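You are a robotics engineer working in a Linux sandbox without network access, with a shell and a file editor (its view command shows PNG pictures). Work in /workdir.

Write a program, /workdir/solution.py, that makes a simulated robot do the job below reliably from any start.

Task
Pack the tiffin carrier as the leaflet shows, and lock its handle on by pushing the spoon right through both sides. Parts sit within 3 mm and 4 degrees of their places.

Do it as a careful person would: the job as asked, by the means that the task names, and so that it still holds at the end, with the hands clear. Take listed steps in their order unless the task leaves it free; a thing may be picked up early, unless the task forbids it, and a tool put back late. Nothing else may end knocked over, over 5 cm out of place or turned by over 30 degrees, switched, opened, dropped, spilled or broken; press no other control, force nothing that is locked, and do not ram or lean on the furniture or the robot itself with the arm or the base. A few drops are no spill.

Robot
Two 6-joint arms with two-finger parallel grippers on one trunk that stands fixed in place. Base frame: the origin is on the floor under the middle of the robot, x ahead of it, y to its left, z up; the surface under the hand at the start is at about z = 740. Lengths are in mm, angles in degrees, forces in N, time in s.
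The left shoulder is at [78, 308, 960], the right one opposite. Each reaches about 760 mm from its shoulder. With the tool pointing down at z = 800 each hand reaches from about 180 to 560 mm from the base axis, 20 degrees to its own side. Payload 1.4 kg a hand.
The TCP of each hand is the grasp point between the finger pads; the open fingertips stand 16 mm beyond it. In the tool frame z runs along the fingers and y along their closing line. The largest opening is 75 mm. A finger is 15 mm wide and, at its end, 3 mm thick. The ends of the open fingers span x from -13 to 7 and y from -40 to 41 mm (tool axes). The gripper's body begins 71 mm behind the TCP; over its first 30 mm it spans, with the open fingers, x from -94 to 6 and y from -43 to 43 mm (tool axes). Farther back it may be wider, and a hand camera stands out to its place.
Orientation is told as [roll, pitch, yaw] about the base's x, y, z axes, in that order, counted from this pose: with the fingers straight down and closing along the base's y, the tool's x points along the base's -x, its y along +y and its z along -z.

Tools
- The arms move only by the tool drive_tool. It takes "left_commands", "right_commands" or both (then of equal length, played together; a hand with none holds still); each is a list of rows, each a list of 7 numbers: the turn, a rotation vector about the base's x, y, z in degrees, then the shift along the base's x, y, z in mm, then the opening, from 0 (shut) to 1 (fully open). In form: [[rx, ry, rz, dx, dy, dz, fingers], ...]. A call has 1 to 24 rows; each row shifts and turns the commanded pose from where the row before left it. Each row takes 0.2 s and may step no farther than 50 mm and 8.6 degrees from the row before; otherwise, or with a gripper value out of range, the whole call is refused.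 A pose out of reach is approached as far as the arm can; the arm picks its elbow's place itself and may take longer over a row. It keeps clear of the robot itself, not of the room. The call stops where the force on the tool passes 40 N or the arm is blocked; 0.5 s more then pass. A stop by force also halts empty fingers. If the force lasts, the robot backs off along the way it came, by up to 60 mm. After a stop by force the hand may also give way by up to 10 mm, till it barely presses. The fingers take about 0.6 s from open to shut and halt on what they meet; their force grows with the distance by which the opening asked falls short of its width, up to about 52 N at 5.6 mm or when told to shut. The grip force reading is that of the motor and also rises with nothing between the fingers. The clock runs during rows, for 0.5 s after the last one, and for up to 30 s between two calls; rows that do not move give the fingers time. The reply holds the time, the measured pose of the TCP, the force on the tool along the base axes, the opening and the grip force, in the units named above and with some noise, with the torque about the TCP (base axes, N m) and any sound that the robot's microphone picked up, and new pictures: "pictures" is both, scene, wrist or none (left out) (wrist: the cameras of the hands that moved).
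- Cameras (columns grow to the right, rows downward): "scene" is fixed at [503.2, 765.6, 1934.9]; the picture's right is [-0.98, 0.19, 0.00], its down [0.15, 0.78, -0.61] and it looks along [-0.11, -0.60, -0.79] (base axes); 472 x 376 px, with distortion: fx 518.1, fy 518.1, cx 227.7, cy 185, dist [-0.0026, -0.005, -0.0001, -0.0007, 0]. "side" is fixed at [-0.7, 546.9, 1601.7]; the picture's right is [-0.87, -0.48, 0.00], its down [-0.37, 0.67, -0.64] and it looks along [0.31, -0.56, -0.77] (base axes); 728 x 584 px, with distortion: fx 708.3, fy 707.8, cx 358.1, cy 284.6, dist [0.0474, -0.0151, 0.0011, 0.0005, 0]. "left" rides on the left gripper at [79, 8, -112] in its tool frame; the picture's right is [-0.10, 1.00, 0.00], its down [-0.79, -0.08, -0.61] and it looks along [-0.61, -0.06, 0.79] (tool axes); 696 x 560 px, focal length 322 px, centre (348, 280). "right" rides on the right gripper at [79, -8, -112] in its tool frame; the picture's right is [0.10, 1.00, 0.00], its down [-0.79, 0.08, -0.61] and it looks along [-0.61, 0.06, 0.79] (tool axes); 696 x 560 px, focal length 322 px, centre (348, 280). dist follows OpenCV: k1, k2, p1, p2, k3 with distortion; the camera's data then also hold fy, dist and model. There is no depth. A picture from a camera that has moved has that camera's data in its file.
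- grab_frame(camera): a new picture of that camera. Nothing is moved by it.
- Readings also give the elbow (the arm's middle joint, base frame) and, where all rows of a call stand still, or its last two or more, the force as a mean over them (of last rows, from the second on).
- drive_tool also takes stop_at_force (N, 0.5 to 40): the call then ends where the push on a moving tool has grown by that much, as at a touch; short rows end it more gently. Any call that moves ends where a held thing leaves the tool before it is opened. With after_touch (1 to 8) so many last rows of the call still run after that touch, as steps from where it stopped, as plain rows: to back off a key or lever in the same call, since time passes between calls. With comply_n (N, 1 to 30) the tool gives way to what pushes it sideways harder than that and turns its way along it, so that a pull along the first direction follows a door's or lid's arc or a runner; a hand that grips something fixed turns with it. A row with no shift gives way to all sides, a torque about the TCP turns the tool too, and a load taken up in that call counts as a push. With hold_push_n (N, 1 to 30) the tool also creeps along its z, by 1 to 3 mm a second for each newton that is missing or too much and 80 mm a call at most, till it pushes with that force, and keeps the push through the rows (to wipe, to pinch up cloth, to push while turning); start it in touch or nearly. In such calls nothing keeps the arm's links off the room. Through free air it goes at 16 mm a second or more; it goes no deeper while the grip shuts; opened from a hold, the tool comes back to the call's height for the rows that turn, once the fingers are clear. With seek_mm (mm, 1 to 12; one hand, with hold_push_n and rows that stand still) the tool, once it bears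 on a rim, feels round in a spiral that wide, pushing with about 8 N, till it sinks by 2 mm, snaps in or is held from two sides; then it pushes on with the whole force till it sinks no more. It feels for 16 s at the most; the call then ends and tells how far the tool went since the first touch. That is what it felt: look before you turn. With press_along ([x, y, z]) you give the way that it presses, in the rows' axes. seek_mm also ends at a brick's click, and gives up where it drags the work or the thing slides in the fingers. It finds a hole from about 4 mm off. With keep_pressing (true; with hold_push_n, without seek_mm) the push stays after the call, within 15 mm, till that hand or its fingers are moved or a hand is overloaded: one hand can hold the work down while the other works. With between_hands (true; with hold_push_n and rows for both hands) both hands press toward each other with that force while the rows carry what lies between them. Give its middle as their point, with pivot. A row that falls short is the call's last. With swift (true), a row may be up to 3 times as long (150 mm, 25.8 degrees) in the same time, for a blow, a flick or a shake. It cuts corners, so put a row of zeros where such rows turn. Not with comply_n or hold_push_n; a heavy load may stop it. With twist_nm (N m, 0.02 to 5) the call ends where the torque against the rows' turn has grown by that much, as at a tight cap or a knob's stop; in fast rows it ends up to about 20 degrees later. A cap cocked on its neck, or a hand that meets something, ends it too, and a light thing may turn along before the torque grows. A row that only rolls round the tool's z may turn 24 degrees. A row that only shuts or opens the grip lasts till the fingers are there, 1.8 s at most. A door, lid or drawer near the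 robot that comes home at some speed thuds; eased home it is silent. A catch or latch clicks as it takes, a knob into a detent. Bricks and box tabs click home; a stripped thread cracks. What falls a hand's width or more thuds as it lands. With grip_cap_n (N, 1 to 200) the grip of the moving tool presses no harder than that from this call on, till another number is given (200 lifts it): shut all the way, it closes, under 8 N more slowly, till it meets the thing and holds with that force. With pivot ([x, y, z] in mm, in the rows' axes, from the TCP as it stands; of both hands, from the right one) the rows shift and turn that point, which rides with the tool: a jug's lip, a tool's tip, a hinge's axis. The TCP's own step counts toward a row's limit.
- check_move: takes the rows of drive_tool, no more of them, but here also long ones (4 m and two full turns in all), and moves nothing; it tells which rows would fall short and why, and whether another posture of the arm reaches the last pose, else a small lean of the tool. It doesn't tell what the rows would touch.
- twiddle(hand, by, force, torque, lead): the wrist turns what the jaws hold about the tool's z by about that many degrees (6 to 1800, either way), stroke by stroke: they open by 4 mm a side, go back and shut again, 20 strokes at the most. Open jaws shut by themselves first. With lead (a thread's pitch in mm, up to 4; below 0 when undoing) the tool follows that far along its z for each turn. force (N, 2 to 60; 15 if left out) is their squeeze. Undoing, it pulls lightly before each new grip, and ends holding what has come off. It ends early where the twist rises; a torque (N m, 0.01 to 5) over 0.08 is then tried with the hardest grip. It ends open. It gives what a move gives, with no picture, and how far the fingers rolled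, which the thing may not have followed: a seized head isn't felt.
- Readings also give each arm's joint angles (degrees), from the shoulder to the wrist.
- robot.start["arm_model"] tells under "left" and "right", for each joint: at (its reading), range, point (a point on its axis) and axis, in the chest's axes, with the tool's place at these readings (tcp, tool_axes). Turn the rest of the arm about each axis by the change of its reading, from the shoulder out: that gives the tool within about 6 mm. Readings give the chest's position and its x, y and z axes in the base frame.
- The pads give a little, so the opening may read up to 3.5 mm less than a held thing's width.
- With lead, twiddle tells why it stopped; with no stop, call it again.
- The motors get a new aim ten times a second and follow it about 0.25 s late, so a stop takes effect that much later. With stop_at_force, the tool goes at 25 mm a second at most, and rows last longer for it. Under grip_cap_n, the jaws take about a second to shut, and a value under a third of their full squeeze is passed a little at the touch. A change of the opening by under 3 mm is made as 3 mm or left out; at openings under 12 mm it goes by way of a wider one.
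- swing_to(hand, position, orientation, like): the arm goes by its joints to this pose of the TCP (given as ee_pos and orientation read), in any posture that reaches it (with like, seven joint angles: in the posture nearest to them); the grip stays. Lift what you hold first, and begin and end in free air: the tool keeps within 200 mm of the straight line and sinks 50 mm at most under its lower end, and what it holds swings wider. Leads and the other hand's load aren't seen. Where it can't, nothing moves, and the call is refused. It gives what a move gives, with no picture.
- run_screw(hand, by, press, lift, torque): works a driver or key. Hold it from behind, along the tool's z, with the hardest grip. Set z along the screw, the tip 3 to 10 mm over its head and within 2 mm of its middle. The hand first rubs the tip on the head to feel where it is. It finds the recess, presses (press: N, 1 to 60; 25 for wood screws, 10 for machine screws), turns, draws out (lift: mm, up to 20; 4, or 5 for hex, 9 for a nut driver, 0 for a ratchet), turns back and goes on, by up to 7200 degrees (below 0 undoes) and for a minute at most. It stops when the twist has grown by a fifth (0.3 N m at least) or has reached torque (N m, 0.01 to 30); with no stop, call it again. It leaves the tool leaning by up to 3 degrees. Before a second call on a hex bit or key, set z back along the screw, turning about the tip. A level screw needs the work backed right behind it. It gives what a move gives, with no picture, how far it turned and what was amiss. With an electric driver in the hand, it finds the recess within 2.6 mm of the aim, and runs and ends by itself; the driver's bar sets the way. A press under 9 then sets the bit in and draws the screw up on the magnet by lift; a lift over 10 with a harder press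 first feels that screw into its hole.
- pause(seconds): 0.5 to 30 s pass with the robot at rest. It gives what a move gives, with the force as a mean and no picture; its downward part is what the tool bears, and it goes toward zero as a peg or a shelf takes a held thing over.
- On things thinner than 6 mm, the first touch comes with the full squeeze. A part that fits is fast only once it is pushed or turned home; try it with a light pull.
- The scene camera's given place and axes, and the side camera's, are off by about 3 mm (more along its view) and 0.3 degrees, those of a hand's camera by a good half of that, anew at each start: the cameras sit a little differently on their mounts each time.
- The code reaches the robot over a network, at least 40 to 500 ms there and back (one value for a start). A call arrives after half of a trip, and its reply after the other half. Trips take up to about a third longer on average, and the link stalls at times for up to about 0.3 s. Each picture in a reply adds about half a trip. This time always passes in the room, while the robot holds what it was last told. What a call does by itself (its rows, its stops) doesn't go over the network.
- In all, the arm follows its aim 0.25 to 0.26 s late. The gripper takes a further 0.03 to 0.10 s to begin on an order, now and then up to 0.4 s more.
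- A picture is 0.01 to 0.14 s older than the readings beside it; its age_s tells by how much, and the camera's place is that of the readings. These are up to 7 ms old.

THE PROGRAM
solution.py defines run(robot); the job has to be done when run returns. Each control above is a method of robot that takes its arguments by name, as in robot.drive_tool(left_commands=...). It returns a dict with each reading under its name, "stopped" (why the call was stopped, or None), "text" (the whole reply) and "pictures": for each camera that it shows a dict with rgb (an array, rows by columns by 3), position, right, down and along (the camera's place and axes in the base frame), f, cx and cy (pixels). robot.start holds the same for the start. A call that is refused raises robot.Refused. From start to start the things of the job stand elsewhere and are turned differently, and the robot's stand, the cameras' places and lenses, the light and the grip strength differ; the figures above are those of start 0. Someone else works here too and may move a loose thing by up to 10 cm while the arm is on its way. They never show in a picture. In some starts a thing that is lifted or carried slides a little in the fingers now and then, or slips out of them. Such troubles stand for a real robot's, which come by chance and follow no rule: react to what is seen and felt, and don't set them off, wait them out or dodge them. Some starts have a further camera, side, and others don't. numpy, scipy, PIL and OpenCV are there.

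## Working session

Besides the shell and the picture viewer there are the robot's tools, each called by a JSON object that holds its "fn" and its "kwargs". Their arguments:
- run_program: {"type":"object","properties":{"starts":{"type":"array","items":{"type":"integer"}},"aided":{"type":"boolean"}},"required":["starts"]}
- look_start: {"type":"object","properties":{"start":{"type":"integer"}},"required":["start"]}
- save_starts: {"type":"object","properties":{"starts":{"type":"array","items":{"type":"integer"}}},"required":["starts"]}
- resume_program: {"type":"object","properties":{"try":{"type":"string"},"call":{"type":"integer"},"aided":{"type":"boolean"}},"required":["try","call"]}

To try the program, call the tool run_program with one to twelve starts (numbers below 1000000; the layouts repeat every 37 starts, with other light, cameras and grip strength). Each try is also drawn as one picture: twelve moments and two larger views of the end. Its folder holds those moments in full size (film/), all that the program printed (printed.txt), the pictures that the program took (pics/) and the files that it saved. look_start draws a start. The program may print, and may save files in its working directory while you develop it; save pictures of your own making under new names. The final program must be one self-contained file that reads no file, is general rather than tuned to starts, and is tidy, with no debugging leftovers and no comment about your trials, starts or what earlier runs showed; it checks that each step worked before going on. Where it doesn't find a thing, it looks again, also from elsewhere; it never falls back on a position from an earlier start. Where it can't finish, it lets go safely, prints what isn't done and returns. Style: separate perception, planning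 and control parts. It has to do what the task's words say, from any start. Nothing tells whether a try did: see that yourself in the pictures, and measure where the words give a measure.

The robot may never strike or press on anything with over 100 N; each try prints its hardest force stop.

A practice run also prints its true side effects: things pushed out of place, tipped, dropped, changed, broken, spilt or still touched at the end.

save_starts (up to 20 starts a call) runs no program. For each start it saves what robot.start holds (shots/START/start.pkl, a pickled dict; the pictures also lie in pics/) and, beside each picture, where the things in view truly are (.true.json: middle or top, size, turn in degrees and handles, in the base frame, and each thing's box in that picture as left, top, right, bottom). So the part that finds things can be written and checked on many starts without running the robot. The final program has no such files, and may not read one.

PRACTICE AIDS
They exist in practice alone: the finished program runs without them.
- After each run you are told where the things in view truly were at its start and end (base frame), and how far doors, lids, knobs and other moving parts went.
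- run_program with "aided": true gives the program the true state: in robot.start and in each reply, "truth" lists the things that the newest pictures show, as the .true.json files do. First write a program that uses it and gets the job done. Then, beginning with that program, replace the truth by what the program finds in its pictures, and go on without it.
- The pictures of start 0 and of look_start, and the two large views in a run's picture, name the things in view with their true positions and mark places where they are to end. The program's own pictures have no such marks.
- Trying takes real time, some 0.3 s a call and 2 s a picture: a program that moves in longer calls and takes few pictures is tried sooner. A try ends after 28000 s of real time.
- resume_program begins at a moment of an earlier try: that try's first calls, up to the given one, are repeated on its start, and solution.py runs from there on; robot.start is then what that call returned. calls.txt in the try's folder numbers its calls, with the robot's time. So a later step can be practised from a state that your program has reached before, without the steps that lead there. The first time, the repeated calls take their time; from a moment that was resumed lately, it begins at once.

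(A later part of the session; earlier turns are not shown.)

```bash
cd /workdir && dev/ov 030; cat dev/lg dev/lq; grep -n "spoon" runs/030_start134/printed.txt | head -60
```

```text
106:  18 rice tin ?;166 SLIP;256 !pick;445 no hand can get at the spoon.;445 Stopped: the spoon would not go into its place. Not done;
107:  51 frame ?;186 !bean;503 !spoo;527 !spoo;554 !spoo;
108: 420 spoon sticks in the slot.;476 !spoo;
110: 242 !curd;433 !spoo;
111: 153 SLIP;244 SLIP;476 !spoo;
112: 149 empty tin ?;190 !empt;314 !curd;564 !spoo;
113: 115 !spin;191 empty tin ?;271 !pick;308 !pick;382 !curd;650 !spoo;
114: 457 !spoo;
115:  18 rice tin ?;441 !spoo;
91: 208 SLIP;
92:  29 SLIP;137 SLIP;184 SLIP;260 !pick;334 !curd;551 !spoo;578 !spoo;
98: 186 pickle cup ?;419 !spoo;441 !spoo;466 !spoo;
#!/bin/bash
# lg RUN:start from to [grep]
r=$(printf %03d ${1%%:*}); awk -v a=${2:-0} -v b=${3:-9999} '$1+0>=a && $1+0<=b' /workdir/runs/${r}_start${1##*:}/log.txt | grep -E "${4:-.}" | sed -E 's/\.0\b//g; s/\[ +/[/g; s/ +/ /g; s/,//g' | cut -c1-${W:-170}
#!/bin/bash
# terse log: lq RUN:start from to [grep]
W=400 /workdir/dev/lg "$@" | grep -v ' ease ' | sed -E 's/ fr \[[-0-9 ]*\] -?[0-9]*//; s/(bean|rice|spin|leaf|rest)\?? [0-9]+( |$)//g; s/ (slide|travel) (.) \[[-0-9 ]*\] err (\[[^]]*\]) \[[^]]*\]/ \1 \2\3/; s/ F \[[-0-9. ]*\]//; s/rattle \[[-0-9 ]*\]/R/; s/ z \[[-0-9 ]*\]//; s/^ *[0-9]+ [a-z ]{3,7} est/ e/; s/ tilt / t/g; s/ cpu.*//; s/^ +//' | tr '\n' ' ' | sed -E 's/ ([0-9]+ (look|PRINT|PLAN|SITS|TEXT|DONE))/\n\1/g'; echo
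1:Stopped: the spoon would not go into its place. Not done: sp
```

```bash
cd /workdir && cat src/60_hand.py src/65_moves.py src/70_job.py
```

```text
# =============================================================================
# Control: one hand
# =============================================================================

PARKED = {"left": ((270, 330, 985), 0, 5), "right": ((260, -300, 985), 0, 5)}


class Hand:
    """Brings one soft arm to true poses, against the friction in its joints."""

    COMPLIANCE = np.array([0.72, 0.72, 0.72, 5.7, 5.7, 5.7])
    FRICTION = np.array([0.28, 0.4, 0.35, 0.55, 0.5, 0.4])
    USUAL_BIAS = np.array([0, 0.1, 0.15, -0.1, 0, 0])
    BIAS_RANGE = np.array([0.8, 1.0, 1.5, 2.0, 1.2, 0.8])
    FULL_OPENING = 75.0

    def __init__(self, robot, scene, side):
        self.robot, self.scene, self.side, self.arm = robot, scene, side, scene.arms[side]
        self.opening = robot.start[side + "_gripper_width"]
        self.bias = self.USUAL_BIAS

    def sag(self, joints):
        """How far the joints would rest from their commands if they had no friction."""
        arm, torques = self.arm, self.arm.chain.weight_torques
        by_load = torques(joints, arm.load, arm.load_at) - torques(joints)
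        return self.bias + self.COMPLIANCE * by_load

    def friction(self, joints):
        torques = self.arm.chain.weight_torques(joints, self.arm.load, self.arm.load_at)
        return self.FRICTION + 0.05 * abs(torques)

    def shakes(self, count):
        """Offsets for so many joint commands, which swing just beyond the friction and fade out."""
        sizes = np.r_[np.minimum(0.9 + 0.1 * np.arange(count - 1), 1.8)[::-1], 0]
        return np.outer(sizes * np.resize([1, -1], count)[::-1],
                        self.friction(self.arm.joints) * [1, 1, -1, 1, 1, 1])

    def drive(self, commands):
        """Plays a list of joint commands."""
        rows, last = [], self.arm.chain.forward(self.arm.command)[0]
        for before, command in zip([self.arm.command, *commands], commands):
            count = 2 + int(abs(command - before).max() / 8)
            for joints in np.linspace(before, command, count)[1:]:
                for tool in between(last, self.arm.chain.forward(joints)[0], 48, 8.4):
                    rows.append([*turn_of(tool @ inverse(last)), *(tool - last)[:3, 3],
                                 min(self.opening / self.FULL_OPENING, 1)])
                    last = tool
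        self.arm.command = commands[-1]
        for part in np.array_split(rows, math.ceil(len(rows) / 24)):
            try:
                reply = self.robot.drive_tool(**{self.side + "_commands": part.tolist()})
            except self.robot.Refused:
                raise self.halted("was refused a move") from None
            self.arm.read(reply)
            if "left the tool" in reply["text"]:
                self.arm.load = 0
                raise self.halted("lost its hold")
            if reply["stopped"] or "out of reach" in reply["text"]:
                raise self.halted("stopped short")

    def halted(self, reason):
        """A halt leaves both arms' commands in doubt, so they are set to where the arms stand."""
        self.bias = self.USUAL_BIAS
        for side, arm in self.scene.arms.items():
            arm.command = arm.joints
            with contextlib.suppress(self.robot.Refused):
                arm.read(self.robot.swing_to(hand=side, like=np.insert(arm.joints, 2, 0).tolist(),
                                             **told_pose(arm.chain.forward(arm.joints)[0])))
        return Trouble(f"the {self.side} hand {reason}")

    def trace(self, tools):
        """Moves through true poses, each joint's command leading by what its friction takes."""
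        path = self.arm.readings_at(np.array(tools))
        ways = np.tanh(np.diff(path, axis=0, prepend=[self.arm.joints]) / 0.03)
        commands = [joints - self.sag(joints) + way * self.friction(joints)
                    for joints, way in zip(path, ways)]
        self.drive(commands + commands[-1:])

    def follow(self, tools):
        """Moves through true poses, and a little way back if something holds the hand up."""
        way = [self.arm.place, *tools]
        self.trace(tools)
        if self.miss(tools[-1]) > 20:
            misses = [self.miss(tool) for tool in way]
            way_back = way[np.argmin(misses)::-1]
            self.trace([tool for tool in way_back if self.miss(tool) < min(misses) + 60])
            raise self.halted("met something on its way")

    def slide(self, goal, step=12.0):
        self.follow(between(self.arm.place, goal, step, 3.0))

    def travel(self, goal, opening=None):
        """Moves along a clear route; an opening that is given is set where there is room for it."""
        space = Workspace(self.scene, self.side)
        if opening not in (None, self.opening):
            if not space.frees_fingers(self.arm.place, self.arm.opening, opening):
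                roomy = space.frees_fingers(goal, self.arm.opening, opening)
                self.travel(goal if roomy else grasp(*PARKED[self.side]))
            self.set_fingers(opening)
        balls = [load_balls(thing, inverse(thing.place) @ self.arm.place)
                 for thing in self.scene.things.values() if thing.holder == self.side]
        balls.append(hand_balls(round(self.arm.opening)))
        self.bias = 0.7 * self.bias + 0.3 * self.USUAL_BIAS
        self.follow(Route(space, self.arm.place, goal, np.vstack(balls)).poses())

    def visit(self, tip, heading, tilt):
        """Travels to a place above the table; a thing in the hand stays level."""
        goal = grasp(tip, heading, tilt)
        if self.arm.load:
            across = self.arm.place[:3, 1]
            goal[:3, :3] = (yawed(heading + np.arctan2(*across[:2]) / DEG) @ self.arm.place)[:3, :3]
        self.travel(goal, None if self.arm.load else self.FULL_OPENING)

    def rattle(self, goal):
        """Makes a short, slow move with rattling commands, which free the joints."""
        start, joints = self.arm.readings_at(np.array([self.arm.place, goal]))
        steps = min(int(self.miss(goal)) + 1, 15)
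        path = np.r_[np.linspace(start, joints, steps + 1)[1:], [joints] * min(12, 24 - steps)]
        self.drive(path - self.sag(joints) + self.shakes(len(path)))
        return self.arm.joints + self.scene.belief.mean[self.arm.play] * self.arm.pull - joints

    def miss(self, goal):
        return apart(goal, self.arm.place)

    def ease(self, goal, tolerance, miss=None):
        """Brings the tool exactly to its goal, in free air; miss() may tell how far off it is."""
        misses = []
        for gain in (0.6, 0.4, 0.3, 0.25, 0.2, 0.2, 0.15, 0.15):
            unusual = self.bias - self.USUAL_BIAS + gain * np.clip(self.rattle(goal), -1, 1)
            self.bias = self.USUAL_BIAS + np.clip(unusual, -self.BIAS_RANGE, self.BIAS_RANGE)
            misses.append(miss() if miss else self.miss(goal))
            if misses[-1] < tolerance * 1.15 ** (len(misses) - 1):
                return
            if len(misses) > 3 and min(misses) > tolerance + 3.5:
                raise self.halted("is held back by something")

    def mend(self, goal):
        """Eases the tool to its goal if the last move has left it well off."""
        if self.miss(goal) > 3.5:
            self.ease(goal, 2)

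    def set_fingers(self, opening):
        self.opening = opening
        self.drive([self.arm.command] * 2)

    def picture(self):
        data = self.robot.grab_frame(camera=self.side)["pictures"][self.side]
        return self.scene.picture(self.side, data)

    def look(self, *wanted):
        """Takes a picture; unless hidden, these things have to show where they are expected."""
        picture = self.picture()
        merits = self.scene.observe(picture)
        for thing in wanted:
            if isinstance(thing.parent, Thing) and (merits[thing.name] or 1) < 0.55:
                merits.update(self.scene.follow(picture, thing))
            seen = [merits.get(part.name) for part in self.scene.stack(thing)]
            if max(filter(None, seen), default=1) < LIKELY:
                if not thing.holder:
                    thing.lose()
                raise Trouble(f"the {thing.name} is not where it was")
        return merits

    def turn_to(self, thing, outline, direction, angle, space=None):
        """Goes where the camera sees this outline of a thing, at that angle from a line."""
        space = space or Workspace(self.scene, self.side)
        view = plan_view(self.scene, space, thing, outline, direction, angle)
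        self.travel(view, self.FULL_OPENING)


# =============================================================================
# Control: picking a thing up and putting it in its place
# =============================================================================


def pick(hand, thing, plan):
    hold = HOLDS[thing.name]

    def tool(distance):
        return backed_off(thing.place @ plan.spin @ plan.grip, distance)

    opening = hold.loose if thing.parent else hold.wide
    hand.travel(tool(55), opening)
    hand.look(thing)
    try:
        hand.slide(tool(22))
        hand.look(thing)
        hand.mend(tool(22))
        hand.slide(tool(0), 8)
        hand.look(thing)
        hand.ease(tool(0), 1 if thing.parent else 1.4)
        hand.set_fingers(0)
        if not hold.fits(hand.arm.opening):
            hand.set_fingers(opening)
            thing.missing = not thing.parent
            raise Trouble(f"the fingers missed the {thing.name}")
    except Trouble:
        hand.slide(backed_off(hand.arm.place, 35))
        thing.doubt(spread(0, 3, 3, 0))
        raise
    thing.turn(plan.spin)
    hand.scene.gripped(thing, hand.arm, plan.grip)
    hand.arm.load = sum(HOLDS[part.name].mass for part in hand.scene.stack(thing))
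    hand.arm.load_at = apply(thing.local, UP * 15)
    if not plan.target.entered_by(thing):
        hand.slide(shifted(hand.arm.place, UP * 26))
        hand.look(thing)


class Placing:
    """Sets a held thing down on its target. Offsets from the target are in the target's axes."""

    # The point of the thing that is lined up, and how much its misses along each axis count.
    POINT, WEIGHTS = (0, 0, 0), (1, 1, 0.5)

    def __init__(self, hand, other_hand, thing, plan):
        self.hand, self.other_hand, self.watched = hand, other_hand, False
        self.thing, self.target, self.way, self.yaw = thing, plan.target, plan.way, plan.yaw
        self.slant = 0

    def tool(self, offset):
        place = self.target.place(offset) @ pose(turn=(0, self.slant, 0)) @ yawed(self.yaw)
        return place @ inverse(self.thing.local)

    def offset(self):
        return apply(inverse(self.target.place()) @ self.thing.place, self.POINT) - self.POINT

    def look(self, *wanted):
        if self.target.frame:
            self.target.frame.doubt(spread(0, 0.3, 0.3, 0))
        self.thing.doubt((0.1 if self.watched else 0.04) * SLIDE, about=self.hand.arm.place)
        if self.watched:
            self.other_hand.look()
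        return self.hand.look(*wanted)

    def watch(self):
        """Has the other hand's camera watch the top of the frame from the side, if it can."""
        frame, space = self.target.frame, Workspace(self.hand.scene, self.other_hand.side)
        space.keep_off(self.hand.arm, self.tool(UP * 0))
        with contextlib.suppress(Trouble):
            top = FRAME.outline[FRAME.outline[:, 2] > 180]
            self.other_hand.turn_to(frame, top, frame.place[:3, 1], 0, space)
            self.watched = True

    def slide(self, offset):
        self.hand.slide(self.tool(offset), 6)
        self.look()

    def creep(self, offset):
        self.hand.rattle(self.tool(offset))
        return self.look()

    def line_up(self, offset, tolerance=0.8, rounds=3):
        def miss():
            return np.linalg.norm((self.offset() - offset) * self.WEIGHTS)

        for _ in range(rounds):
            if miss() > tolerance + 0.3:
                self.hand.ease(self.tool(offset), tolerance, miss)
                self.look()

    def run(self):
        if not self.target.entered_by(self.thing):
            self.bring_near()
        elif not self.thing.shape.symmetry:
            self.yaw = yaw_of(inverse(self.target.place()) @ self.thing.place)
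        self.bring_home()
        self.let_go()

    def bring_near(self):
        self.hand.travel(self.tool(self.way[0]))
        self.look(*([self.thing, self.target.frame] if self.target.frame else []))
        self.hand.ease(self.tool(self.way[0]), 2.5)
        for offset in self.way[1:]:
            self.slide(offset)

    def bring_home(self):
        self.slide(UP * 9)
        self.creep(UP * 0)

    def let_go(self):
        self.thing.attach(self.target.frame)
        self.hand.set_fingers(HOLDS[self.thing.name].loose)
        self.hand.arm.load = 0
        self.hand.slide(backed_off(self.hand.arm.place, 45), 7)
        self.thing.doubt(spread(2, 2, 1, 1.5))
        if self.target.frame:
            self.target.frame.doubt(spread(0, 1, 1, 0))
        self.hand.look()


class Nesting(Placing):
    """Centres a round part over the one below, and again just short of resting on it."""

    def bring_home(self):
        self.slide(UP * 9)
        self.line_up(UP * 7, 1.1, 2)
        self.line_up(UP * 1)


class SlippingOn(Placing):
    """Hooks one of the handle's sleeves over its upright, draws it close, and lowers the other."""

    WEIGHTS = (1, 1, 0.7)
    CLEAR = FRAME_HEIGHT - HANDLE_SEAT

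    def bring_home(self):
        self.watch()
        self.look()
        self.enter()
        self.slide(UP * 8)
        self.creep(UP * 0)

    def enter(self):
        """Hooks the sleeve under the wrist first: a hand that bears down gives way from there."""
        near = -np.sign(self.hand.arm.place[:3, 2] @ self.target.place()[:3, 0])
        for draw in (1.5, 2.5, 0.5):
            if self.offset()[2] < self.CLEAR:
                self.slide((*self.offset()[:2], self.CLEAR + 9))
            self.slant = 3.5 * near
            self.slide((2 * near, 0, self.CLEAR + 9))
            self.line_up((2 * near, 0, self.CLEAR + 7))
            self.hand.rattle(self.tool((2 * near, 0, self.CLEAR)))
            self.creep((-draw * near, 0, self.CLEAR - 0.5))
            self.slant = 0
            if self.sinks(near * np.array([-draw, 1, 0])):
                return
        raise Trouble("the handle does not go over the uprights")

    def sinks(self, shifts):
        """Lowers the sleeves; if they catch under the uprights' tips, tries the next shift."""
        for shift in shifts:
            self.creep((shift, 0, self.CLEAR - 10))
            depth = self.CLEAR - self.offset()[2]
            if not 4 < depth < 7.3:
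                return depth > 4
            self.hand.rattle(self.tool(UP * (self.CLEAR - 5)))
        return False


class Threading(Placing):
    """Pushes the spoon through the slots of both sides, lining its tip up before each."""

    POINT, WEIGHTS = (-91, 0, 5.2), (0.4, 1, 0.8)
    # The offsets at which the tip comes to each side, and how high it goes to clear the slots.
    SIDES, RISE = (136, 19), 2.8

    def bring_home(self):
        self.watch()
        self.look()
        for side in self.SIDES:
            if self.offset()[0] > side - 10:
                for distance in np.arange(side + 8, self.offset()[0] - 10, 19)[::-1]:
                    if not self.push((distance, 0, self.RISE)):
                        raise Trouble("the spoon sticks in the slot")
                self.enter(side)
        for _ in range(3):
            self.creep(UP * 0.5)
            if abs(self.offset()[0]) < 0.8:
                break

    def push(self, offset):
        """Creeps on; tells whether the spoon got there and left the carrier standing as it was."""
        stand = self.target.place()[:2, 3]
        merits = self.creep(offset)
        return (self.offset()[0] < offset[0] + 4 and (merits["handle"] or 1) > 0.4
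                and math.dist(stand, self.target.place()[:2, 3]) < 3)

    def enter(self, side):
        """Goes in by small, rising steps: a tip that meets the wall dips as the wrist gives."""
        for aside, rise in ((0, 0), (0, 2), (0, -2), (1.5, 1), (-1.5, 1)):
            self.line_up((side + 4, aside, self.RISE + rise))
            before = self.hand.arm.place
            for depth in (0, 2, 4):
                self.hand.rattle(self.tool((side - depth, aside, self.RISE + rise + depth / 2)))
            if self.push((side - 13, aside, self.RISE + 1)):
                return
            self.hand.rattle(before)
            self.look(self.target.frame)
        raise Trouble("the spoon does not go into the slot")


# =============================================================================
# Control: the job
# =============================================================================

LOOKOUTS = {
    "right": [((250, -290, 984), 0, 3), ((403, -290, 984), -5, 12), ((332, -127, 984), 55, 15)],
    "left": [((256, 120, 984), -5, 5), ((404, 150, 984), 0, 15), ((342, 66, 984), -60, 15)]}
ATTEMPTS = 10
PACKINGS = {"handle": SlippingOn, "spoon": Threading}
OTHER = {"left": "right", "right": "left"}


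class Job:
    def __init__(self, robot):
        self.scene = Scene(robot.start)
        self.things, self.frame = self.scene.things, self.scene.things["frame"]
        self.hands = {side: Hand(robot, self.scene, side) for side in self.scene.arms}
        self.targets = packing_targets(self.things)
        self.to_do = list(self.targets)

    def hand(self, side):
        """That hand, with the other one parked out of its way."""
        other = self.hands[OTHER[side]]
        if math.dist(other.arm.place[:3, 3], PARKED[other.side][0]) > 60:
            other.visit(*PARKED[other.side])
        return self.hands[side]

    def survey(self):
        scene, pictures = self.scene, []
        self.hands["left"].slide(grasp(*PARKED["left"]), 35)
        for side, lookouts in LOOKOUTS.items():
            hand = self.hands[side]
            for lookout in lookouts:
                hand.follow(between(hand.arm.place, grasp(*lookout), 30, 6))
                pictures.append(hand.picture())
                scene.take_bearings(pictures[-1])
            hand.follow(between(hand.arm.place, grasp(*PARKED[side]), 30, 6))
        scene.measure_table(pictures)
        for thing in self.things.values():
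            if not thing.found:
                scene.search(pictures, thing)

    def find(self, things):
        """Looks for missing things from both hands' lookouts, and then close to where they were."""
        pictures, last = [], things[0].place[:3, 3]
        for side in sorted(LOOKOUTS, key=lambda side: math.dist(PARKED[side][0], last)):
            for lookout in LOOKOUTS[side]:
                if any(thing.missing for thing in things):
                    with contextlib.suppress(Trouble):
                        self.hand(side).visit(*lookout)
                        pictures.append(self.hands[side].picture())
                        self.scene.take_bearings(pictures[-1])
            for thing in things:
                if thing.missing and pictures:
                    self.scene.search(pictures, thing, anyhow=True)
        for thing in things:
            if thing.missing and thing.found and not self.frame.missing:
                with contextlib.suppress(Trouble):
                    close_up = self.go_near(thing).picture()
                    self.scene.observe(close_up)
                    self.scene.search([*pictures, close_up], thing, anyhow=True)

    def go_near(self, thing):
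        """Gives the nearer hand a close view of a thing, from a new direction."""
        hand = min(self.hands.values(), key=lambda hand: apart(hand.arm.place, thing.place))
        hand.turn_to(thing, thing.shape.outline, (thing.place - hand.arm.camera.place)[:3, 3], 35)
        return hand

    def inspect(self, thing):
        hand = self.go_near(thing)
        thing.doubt(spread(1, 1, 1, 0.5))
        hand.look(thing)

    def sits(self, thing, tolerance):
        """Whether a thing has been packed, and is seen to lie level and at its place."""
        if thing.parent is not self.frame:
            return False
        self.inspect(thing)
        target, large = self.targets[thing.name], thing.shape.radius > 50
        error = inverse(target.place()) @ thing.place
        if abs(error[2, 3]) > 3 or tilt_of(error) > (1.6 if large else 3.5):
            return False
        self.scene.settled(thing, target.offset[2])
        if large:
            return apart_sideways(self.frame.place, thing.place) < min(tolerance + 0.6, 2.6)
        return apart_sideways(target.place(), thing.place) < tolerance

    def check_grip(self, thing):
        """Draws a held thing back out of the frame, or notes that it has left the fingers."""
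        hand, target = self.hands[thing.holder], self.targets.get(thing.name)
        entered = target and target.entered_by(thing)
        if HOLDS[thing.name].fits(hand.arm.opening):
            if entered:
                hand.slide(shifted(hand.arm.place, target.way_out(thing)), 3)
            return
        hand.arm.load = 0
        if entered:
            thing.attach(self.frame)
            thing.local[2, 3] = target.offset[2]
            thing.doubt(spread(3, 3, 3, 2))
        else:
            self.scene.dropped(thing)

    def free_hands(self, keep=None):
        """Checks what the hands hold, and sets it down unless it is the thing to keep."""
        for thing in self.things.values():
            if isinstance(thing.parent, Arm):
                self.check_grip(thing)
                if thing.holder and thing is not keep:
                    self.put(thing, plan_aside(self.scene, thing))

    def take_stock(self, thing):
        """Makes sure where the thing and the frame are, and finds whatever has gone missing."""
        self.free_hands(keep=thing)
        missing = [other for other in map(self.things.get, HOLDS) if other.missing]
        if missing:
            self.find(missing)
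        for needed in (self.frame, thing):
            if needed.missing:
                raise Trouble(f"the {needed.name} is nowhere to be seen")

    def carry(self, thing, target):
        """Brings a thing to its target, or a stage nearer."""
        if not thing.holder:
            plan = plan_carry(self.scene, thing, target)
            pick(self.hand(plan.side), thing, plan)
        self.put(thing, plan_carry(self.scene, thing, target))

    def put(self, thing, plan):
        kind = PACKINGS.get(thing.name, Nesting) if plan.target.frame else Placing
        kind(self.hand(plan.side), self.hands[OTHER[plan.side]], thing, plan).run()
        if not plan.target.frame and thing.shape is not SPOON and tilt_of(thing.place) < 5:
            self.scene.settled(thing)

    def arrange(self):
        """Stands the frame where the right hand can do the last steps, making room if need be."""
        move = None
        for _ in range(ATTEMPTS):
            with retrying():
                self.take_stock(move[0] if move else self.frame)
                if not (move and move[0].holder):
                    move = plan_stand(self.scene)
                if not move:
                    return
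                self.carry(*move)

    def pack(self, thing):
        """Puts a thing in its place. If that fails twice with one grip, it is gripped anew."""
        retries = 0
        for tolerance in np.linspace(1.5, 2.6, ATTEMPTS):
            with retrying():
                self.take_stock(thing)
                if self.sits(thing, tolerance):
                    return
                retries = retries + 1 if thing.holder else 0
                if retries > 1:
                    self.free_hands()
                if not can_grip(self.scene, thing):
                    self.inspect(thing)
                if not can_grip(self.scene, thing):
                    self.carry(*plan_clearing(self.scene, thing))
                self.carry(thing, self.targets[thing.name])
        if not self.sits(thing, 2.8):
            raise Trouble(f"the {thing.name} would not go into its place")

    def work(self):
        self.survey()
        for name in self.targets:
            if len(self.scene.stack()) < 3:
                self.arrange()
            self.pack(self.things[name])
            self.to_do.remove(name)

    def clear_away(self):
        """Sets down whatever is still held, and takes both hands out of the way."""
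        for _ in range(3):
            with retrying():
                self.free_hands()
        for hand in self.hands.values():
            with contextlib.suppress(Trouble):
                hand.visit(*PARKED[hand.side])


@contextlib.contextmanager
def retrying():
    try:
        yield
    except Trouble as trouble:
        print(f"Trying again: {trouble}.")


def run(robot):
    job = Job(robot)
    try:
        job.work()
        print("The carrier is packed and its handle is locked on.")
    except Trouble as trouble:
        print(f"Stopped: {trouble}. Not done: {', '.join(job.to_do)}.")
    job.clear_away()
```

```bash
cd /workdir && cat dev/ov; dev/ov 30; ls runs/030_start134; dev/lq 30:134 330 | cut -c1-260 | head -120
```

```text
#!/bin/bash
for d in /workdir/runs/$(printf %03d $1)_start*; do echo -n "${d##*start}: "; grep -E "PRINT|SITS False|TEXT|NOROUTE" $d/log.txt | grep -v "carrier is packed" | sed -E 's/TEXT.*left the tool.*/SLIP/; s/PRINT (Trying again: )?(the )?//; s/SITS False \[[^]]*\] (....).*/!\1/; s/is not where it was./?/; /lost its hold/d' | cut -c1-60 | uniq | tr '\n' ';' | sed 's/  */ /g'; echo; done
128: 154 SLIP;237 !pick;450 !spoo;
129: 177 pickle cup ?;
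130: 280 SLIP;
131: 
132: 275 !curd;342 !lid ;512 !spoo;
133: 
134: 271 !pick;455 no hand can get at the spoon.;457 no hand can get at the spoon.;459 no hand can get at the spoon.;461 no hand can get at the spoon.;463 no hand can get at the spoon.;465 no hand can get at the spoon.;467 no hand can get at the spoon.;469 no hand can get at the spoon.;471 no hand can get at the spoon.;473 no hand can get at the spoon.;473 Stopped: the spoon would not go into its place. Not done;
135: 255 !curd;466 !spoo;495 !spoo;524 !spoo;
136: 191 !pick;
137: 173 pickle cup ?;231 !curd;
138: 391 !spoo;
139: 140 bean tin ?;256 !pick;
calls.txt
ev.pkl
film
film.png
log.txt
pics
printed.txt
rec.pkl
solution.py
state122.pkl
state158.pkl
state199.pkl
state237.pkl
state303.pkl
state338.pkl
state373.pkl
state453.pkl
330 travel r[-0.8 -1.6 0.6] 331 travel l[-0.3 -2 1.6]
332 look l fram 50 empt 51 pick 86 lid 68 hand? 46 spoo? 25 333 travel l[-0.4 -2.1 0.1]
334 look l fram 54 empt 72 pick 65 curd 63 hand? 53 spoo 68 335 travel l[1.1 0.3 1.6]
336 look l fram 48 empt 61 pick 70 curd 61 lid 73 hand? 55 spoo 60 336 search handle 3 0.67 [610 104 740] 91 None 337 travel l[1.5 -1.8 -0.3]
338 look l fram 51 empt 57 pick 80 curd 59 lid 70 hand 42 spoo 18 e [-25.1 -0 133] t0.6
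338 SITS True [-1.3 0.9 0.3] curd c est [-25.3 0.9 132.3] t0
338 DONE curd cup t 666.1
338 PLAN lid right 21 direct yaw 165 t27 way [0 -70 16] 339 travel l[0.8 -1 1] 340 fingers r 39 -> 39 0.2 341 travel r[-1.3 -2 -0.1]
342 look r lid 53 fram 69 e [127.2 -1.7 0.1] t0 343 slide r[-1.7 -1.3 0.1]
344 look r lid 49 fram 70 e [127.2 -1.6 0.1] t0 345 slide r[-1.2 -0.8 0]
346 look r lid 49 fram 67 e [127.3 -1.6 0.1] t0 347 R [-0.1 -2 0.8] 348 R [0.1 -0.1 -0.3] 349 fingers r 0 -> 21 52.9 350 slide r[0.9 0.6 -0.1]
351 look r lid 71 fram 60 e [127.5 -1.4 26] t1
351 PLAN lid right 14 direct yaw 165 t26 way [0 -70 16] 352 travel r[-1.2 -0.8 -0.5]
353 look r lid 65 fram 64 empt 69 curd 71 pick 94 e [1.5 -70.9 179.8] t0.3 354 R [-0.7 -0.3 0.4] 355 slide r[0.1 0.7 0.7]
356 look r lid 65 fram 67 empt 66 e [-0.7 -30.4 180.7] t0.2 357 slide r[0 0.2 -0.2]
358 look r lid 69 fram 68 empt 58 e [0 -0.8 179.6] t0.1 359 slide r[-0.4 -0.2 -0.7]
360 look r lid 72 fram 68 empt 45 e [0.4 -0.9 172.3] t0 361 R [-0.3 0.2 0.1]
362 look r lid 70 fram 72  e [0.2 -0.4 164.9] t0.1 363 fingers r 35 -> 35 0.1 364 slide r[0.6 0.9 -1.4]
365 look r fram 63 lid 64 hand 33 spoo? 17 366 fingers r 75 -> 75 0 367 travel r[1.1 -1.6 0.4] 368 travel l[0.3 -1 -1.4]
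369 look l fram 53 hand 45 spoo? 32 370 travel l[-0 -2.5 0.5]
371 look l fram 55 lid 63 hand 55 spoo 68 372 travel l[0.4 -0 -1]
373 look l fram 55 lid 53 hand 55 spoo 20 e [-0.5 -0.5 164.4] t0.1
373 SITS True [-0.5 -0.3 0.2] lid est [-0.5 -0.3 164.2] t0
373 DONE lid t 724.8
373 PLAN handle left 57 via [495 90] yaw 0 t48 way [0 0 40] 374 fingers l 33 -> 33.5 0.1 375 travel l[-0.4 -2.4 1.2]
376 look l fram 51 lid 72 hand 50 spoo 22 e [-245.9 83.6 -0] t0 377 slide l[-0.5 -0.7 0.1]
378 look l fram 42 hand 45 spoo 29 e [-246 83.4 -0.1] t0 379 slide l[1.5 -1.7 2.6]
380 look l fram 45 hand 41 e [-246.2 83 -0] t0 381 R [-1.2 -2.2 -0.3] 382 R [0.4 -1.4 -0.2] 383 fingers l 0 -> 15.2 53.5 384 slide l[2.1 -1 0.1]
385 look l fram 45 hand 71 spoo 45 e [-246.3 83.7 25.6] t0.5
385 PLAN handle left 39 via [495 90] yaw 0 t48 way [0 0 40] 386 travel l[1.9 -2.3 4.9]
387 look l hand 68 spoo 6 e [-171.2 -1.8 45.5] t0.6 388 R [1.6 -1.4 1.8] 389 R [0.9 0.2 -0.4] 390 slide l[-0.7 0.2 0.1]
391 look l hand 74 spoo 7 e [-171.8 -6.3 9.8] t0 392 R [-0.5 0.8 0.3]
393 look l hand 70 spoo 13 e [-172.5 -6.7 0.9] t0.2 394 fingers l 29 -> 29.2 0.1 395 slide l[-0.7 1.9 -2.3]
396 look l fram 60 hand 64 spoo 11
396 PLAN handle right 25 direct yaw 180 t48 way [0 0 62] 397 fingers l 75 -> 75 0.1 398 travel l[-0.7 -1.9 0.4] 399 fingers r 33 -> 33.2 0 400 travel r[-1.2 -0.5 0.7]
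401 look r fram 67 hand 43 spoo 9 e [-172.4 -6 0.1] t0 402 slide r[0.2 -1.6 0.1]
403 look r hand 43 spoo 5 e [-172.5 -5.9 0.1] t0 404 slide r[-0.6 -1.4 -0.4]
405 look r hand 42 spoo 5 e [-172.5 -5.9 0.1] t0 406 R [-1 -2 -1.7] 407 R [-0.4 0 -0.8] 408 fingers r 0 -> 15.2 52.7 409 slide r[2.3 1.4 1.4]
410 look r hand 68 spoo 11 e [-175.1 -4 27.4] t0.5
410 PLAN handle right 15 direct yaw 180 t48 way [0 0 62] 411 travel r[-0.1 0 2]
412 look r lid 72 hand 78 spoo? 28 e [0.3 -0.4 243.7] t0.3 413 R [0.1 -0.6 2.7] 414 R [1.5 -0.6 0.8] 415 travel l[-1.3 0.5 -1]
416 look l fram 41 lid 49 hand 43 spoo? 13 e [-0.7 1.4 242] t0.2
417 look r lid 71 hand 76 spoo? 22 e [-0.6 -0.1 242] t0.2 418 slide r[0.4 -1.2 0.7]
419 look l fram 41 lid 50 hand 44 spoo? 11 e [3.1 0.9 221.5] t3.3
420 look r lid 86 hand 78 spoo? 19 e [3.4 -0.3 221.8] t3.4 421 R [0.1 -0.3 0.8]
422 look l fram 43 lid 50 hand 39 spoo? 12 e [2.2 0.1 219.8] t3.5
423 look r lid 84 hand 77 spoo? 21 e [2.3 -0.9 219.8] t3.6 424 R [-0.8 1.8 0.5] 425 R [-0.7 0.1 0.4]
426 look l fram 44 lid 52 hand 39 spoo? 11 e [-1.2 -0.8 212] t3.5
427 look r lid 81 hand 79 spoo? 18 e [-0.6 -0.3 211.9] t3.6 428 R [0.5 -1.1 3.8]
429 look l fram 44 lid 49 hand 44 spoo? 12 e [-1 1.3 205.9] t0.5
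430 look r lid 85 hand 76 spoo? 19 e [-0.5 -0.3 206.3] t0.5 431 R [0.3 -0.9 -0.9] 432 R [0.7 -0.3 -0.6]
433 look l fram 43 lid 50 hand 41 spoo? 11 e [1 0.7 201.7] t0.3
434 look r lid 83 hand 77 spoo? 18 e [1.7 0.2 202.1] t0.4 435 slide r[-0.9 -0.3 -1]
436 look l fram 41 lid 51 hand 44 spoo? 12 e [0.6 -1.1 186.5] t0.5
437 look r lid 78 hand 74 spoo? 21 e [1.4 -0.3 186.2] t0.3 438 R [-0 -0.1 0.2]
439 look l fram 41 lid 49 hand 45 spoo? 12 e [0.1 -0 179.8] t0.2
440 look r lid 76 hand 78 spoo? 26 e [0.6 -0.7 180.2] t0.4 441 fingers r 29 -> 29.2 0 442 slide r[1.1 -1.1 -1.6]
443 look r lid 84 hand 64 spoo? 21 444 fingers r 75 -> 75 0.2 445 travel r[0.4 -4.2 -1.1] 446 travel l[-0.2 -1.9 0.7]
447 look l fram 52 hand 59 spoo? 17 448 travel l[-0.4 -2 0.2]
449 look l fram 59 lid 72 hand 60 spoo? 58 450 travel l[0.5 -0.2 1.1]
451 look l fram 53 lid 68 hand 53 spoo? 52 451 search spoon 3 0.42 [633 -107 761] -72 None 452 travel l[-0.5 0.4 1]
453 look l fram 58 lid 54 hand 67 e [-0.1 -0.5 179.8] t0.8
453 SITS True [-0.3 -0 0.3] handle est [-0.3 -0 179.8] t0
453 DONE handle t 885 454 travel l[-0.2 -1.9 1]
455 look l spoo 39 e [-82.5 217.1 20.9] t19.9
455 PRINT Trying again: no hand can get at the spoon. 456 travel l[-0.2 -1.5 1.9]
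457 look l spoo 34 e [-82.6 217.1 20.7] t19.2
457 PRINT Trying again: no hand can get at the spoon. 458 travel l[-0.8 0.3 -3.5]
459 look l spoo 42 e [-82.2 217.4 20.6] t19.2
459 PRINT Trying again: no hand can get at the spoon. 460 travel l[0.9 -2.5 5.1]
461 look l spoo 32 e [-83.2 218.4 19.9] t18.2
461 PRINT Trying again: no hand can get at the spoon. 462 travel l[-3.1 1 -6]
463 look l spoo 39 e [-83.1 218.5 20.4] t19.1
463 PRINT Trying again: no hand can get at the spoon. 464 travel l[0.8 -1.8 3.6]
465 look l spoo 38 e [-83.9 217.3 20.5] t17
465 PRINT Trying again: no hand can get at the spoon. 466 travel l[-3.7 0.2 -7.5]
467 look l spoo 37 e [-84.3 217.6 20.7] t18.7
467 PRINT Trying again: no hand can get at the spoon. 468 travel l[1.1 -2.8 3.2]
469 look l spoo 41 e [-85.5 218.1 20.3] t17.5
469 PRINT Trying again: no hand can get at the spoon. 470 travel l[-1.6 0.5 -5.5]
471 look l spoo 38 e [-85.6 218.1 20.7] t18.9
471 PRINT Trying again: no hand can get at the spoon. 472 travel l[1.6 -3 4.7]
473 look l spoo 37 e [-85.3 216.8 20.8] t18.3
473 PRINT Trying again: no hand can get at the spoon.
473 PRINT Stopped: the spoon would not go into its place. Not done: spoon. 474 travel l[0.7 -0.3 2.1] 475 travel r[0.2 -2.2 -0.3] 475 END sim 911 real 1139 
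```

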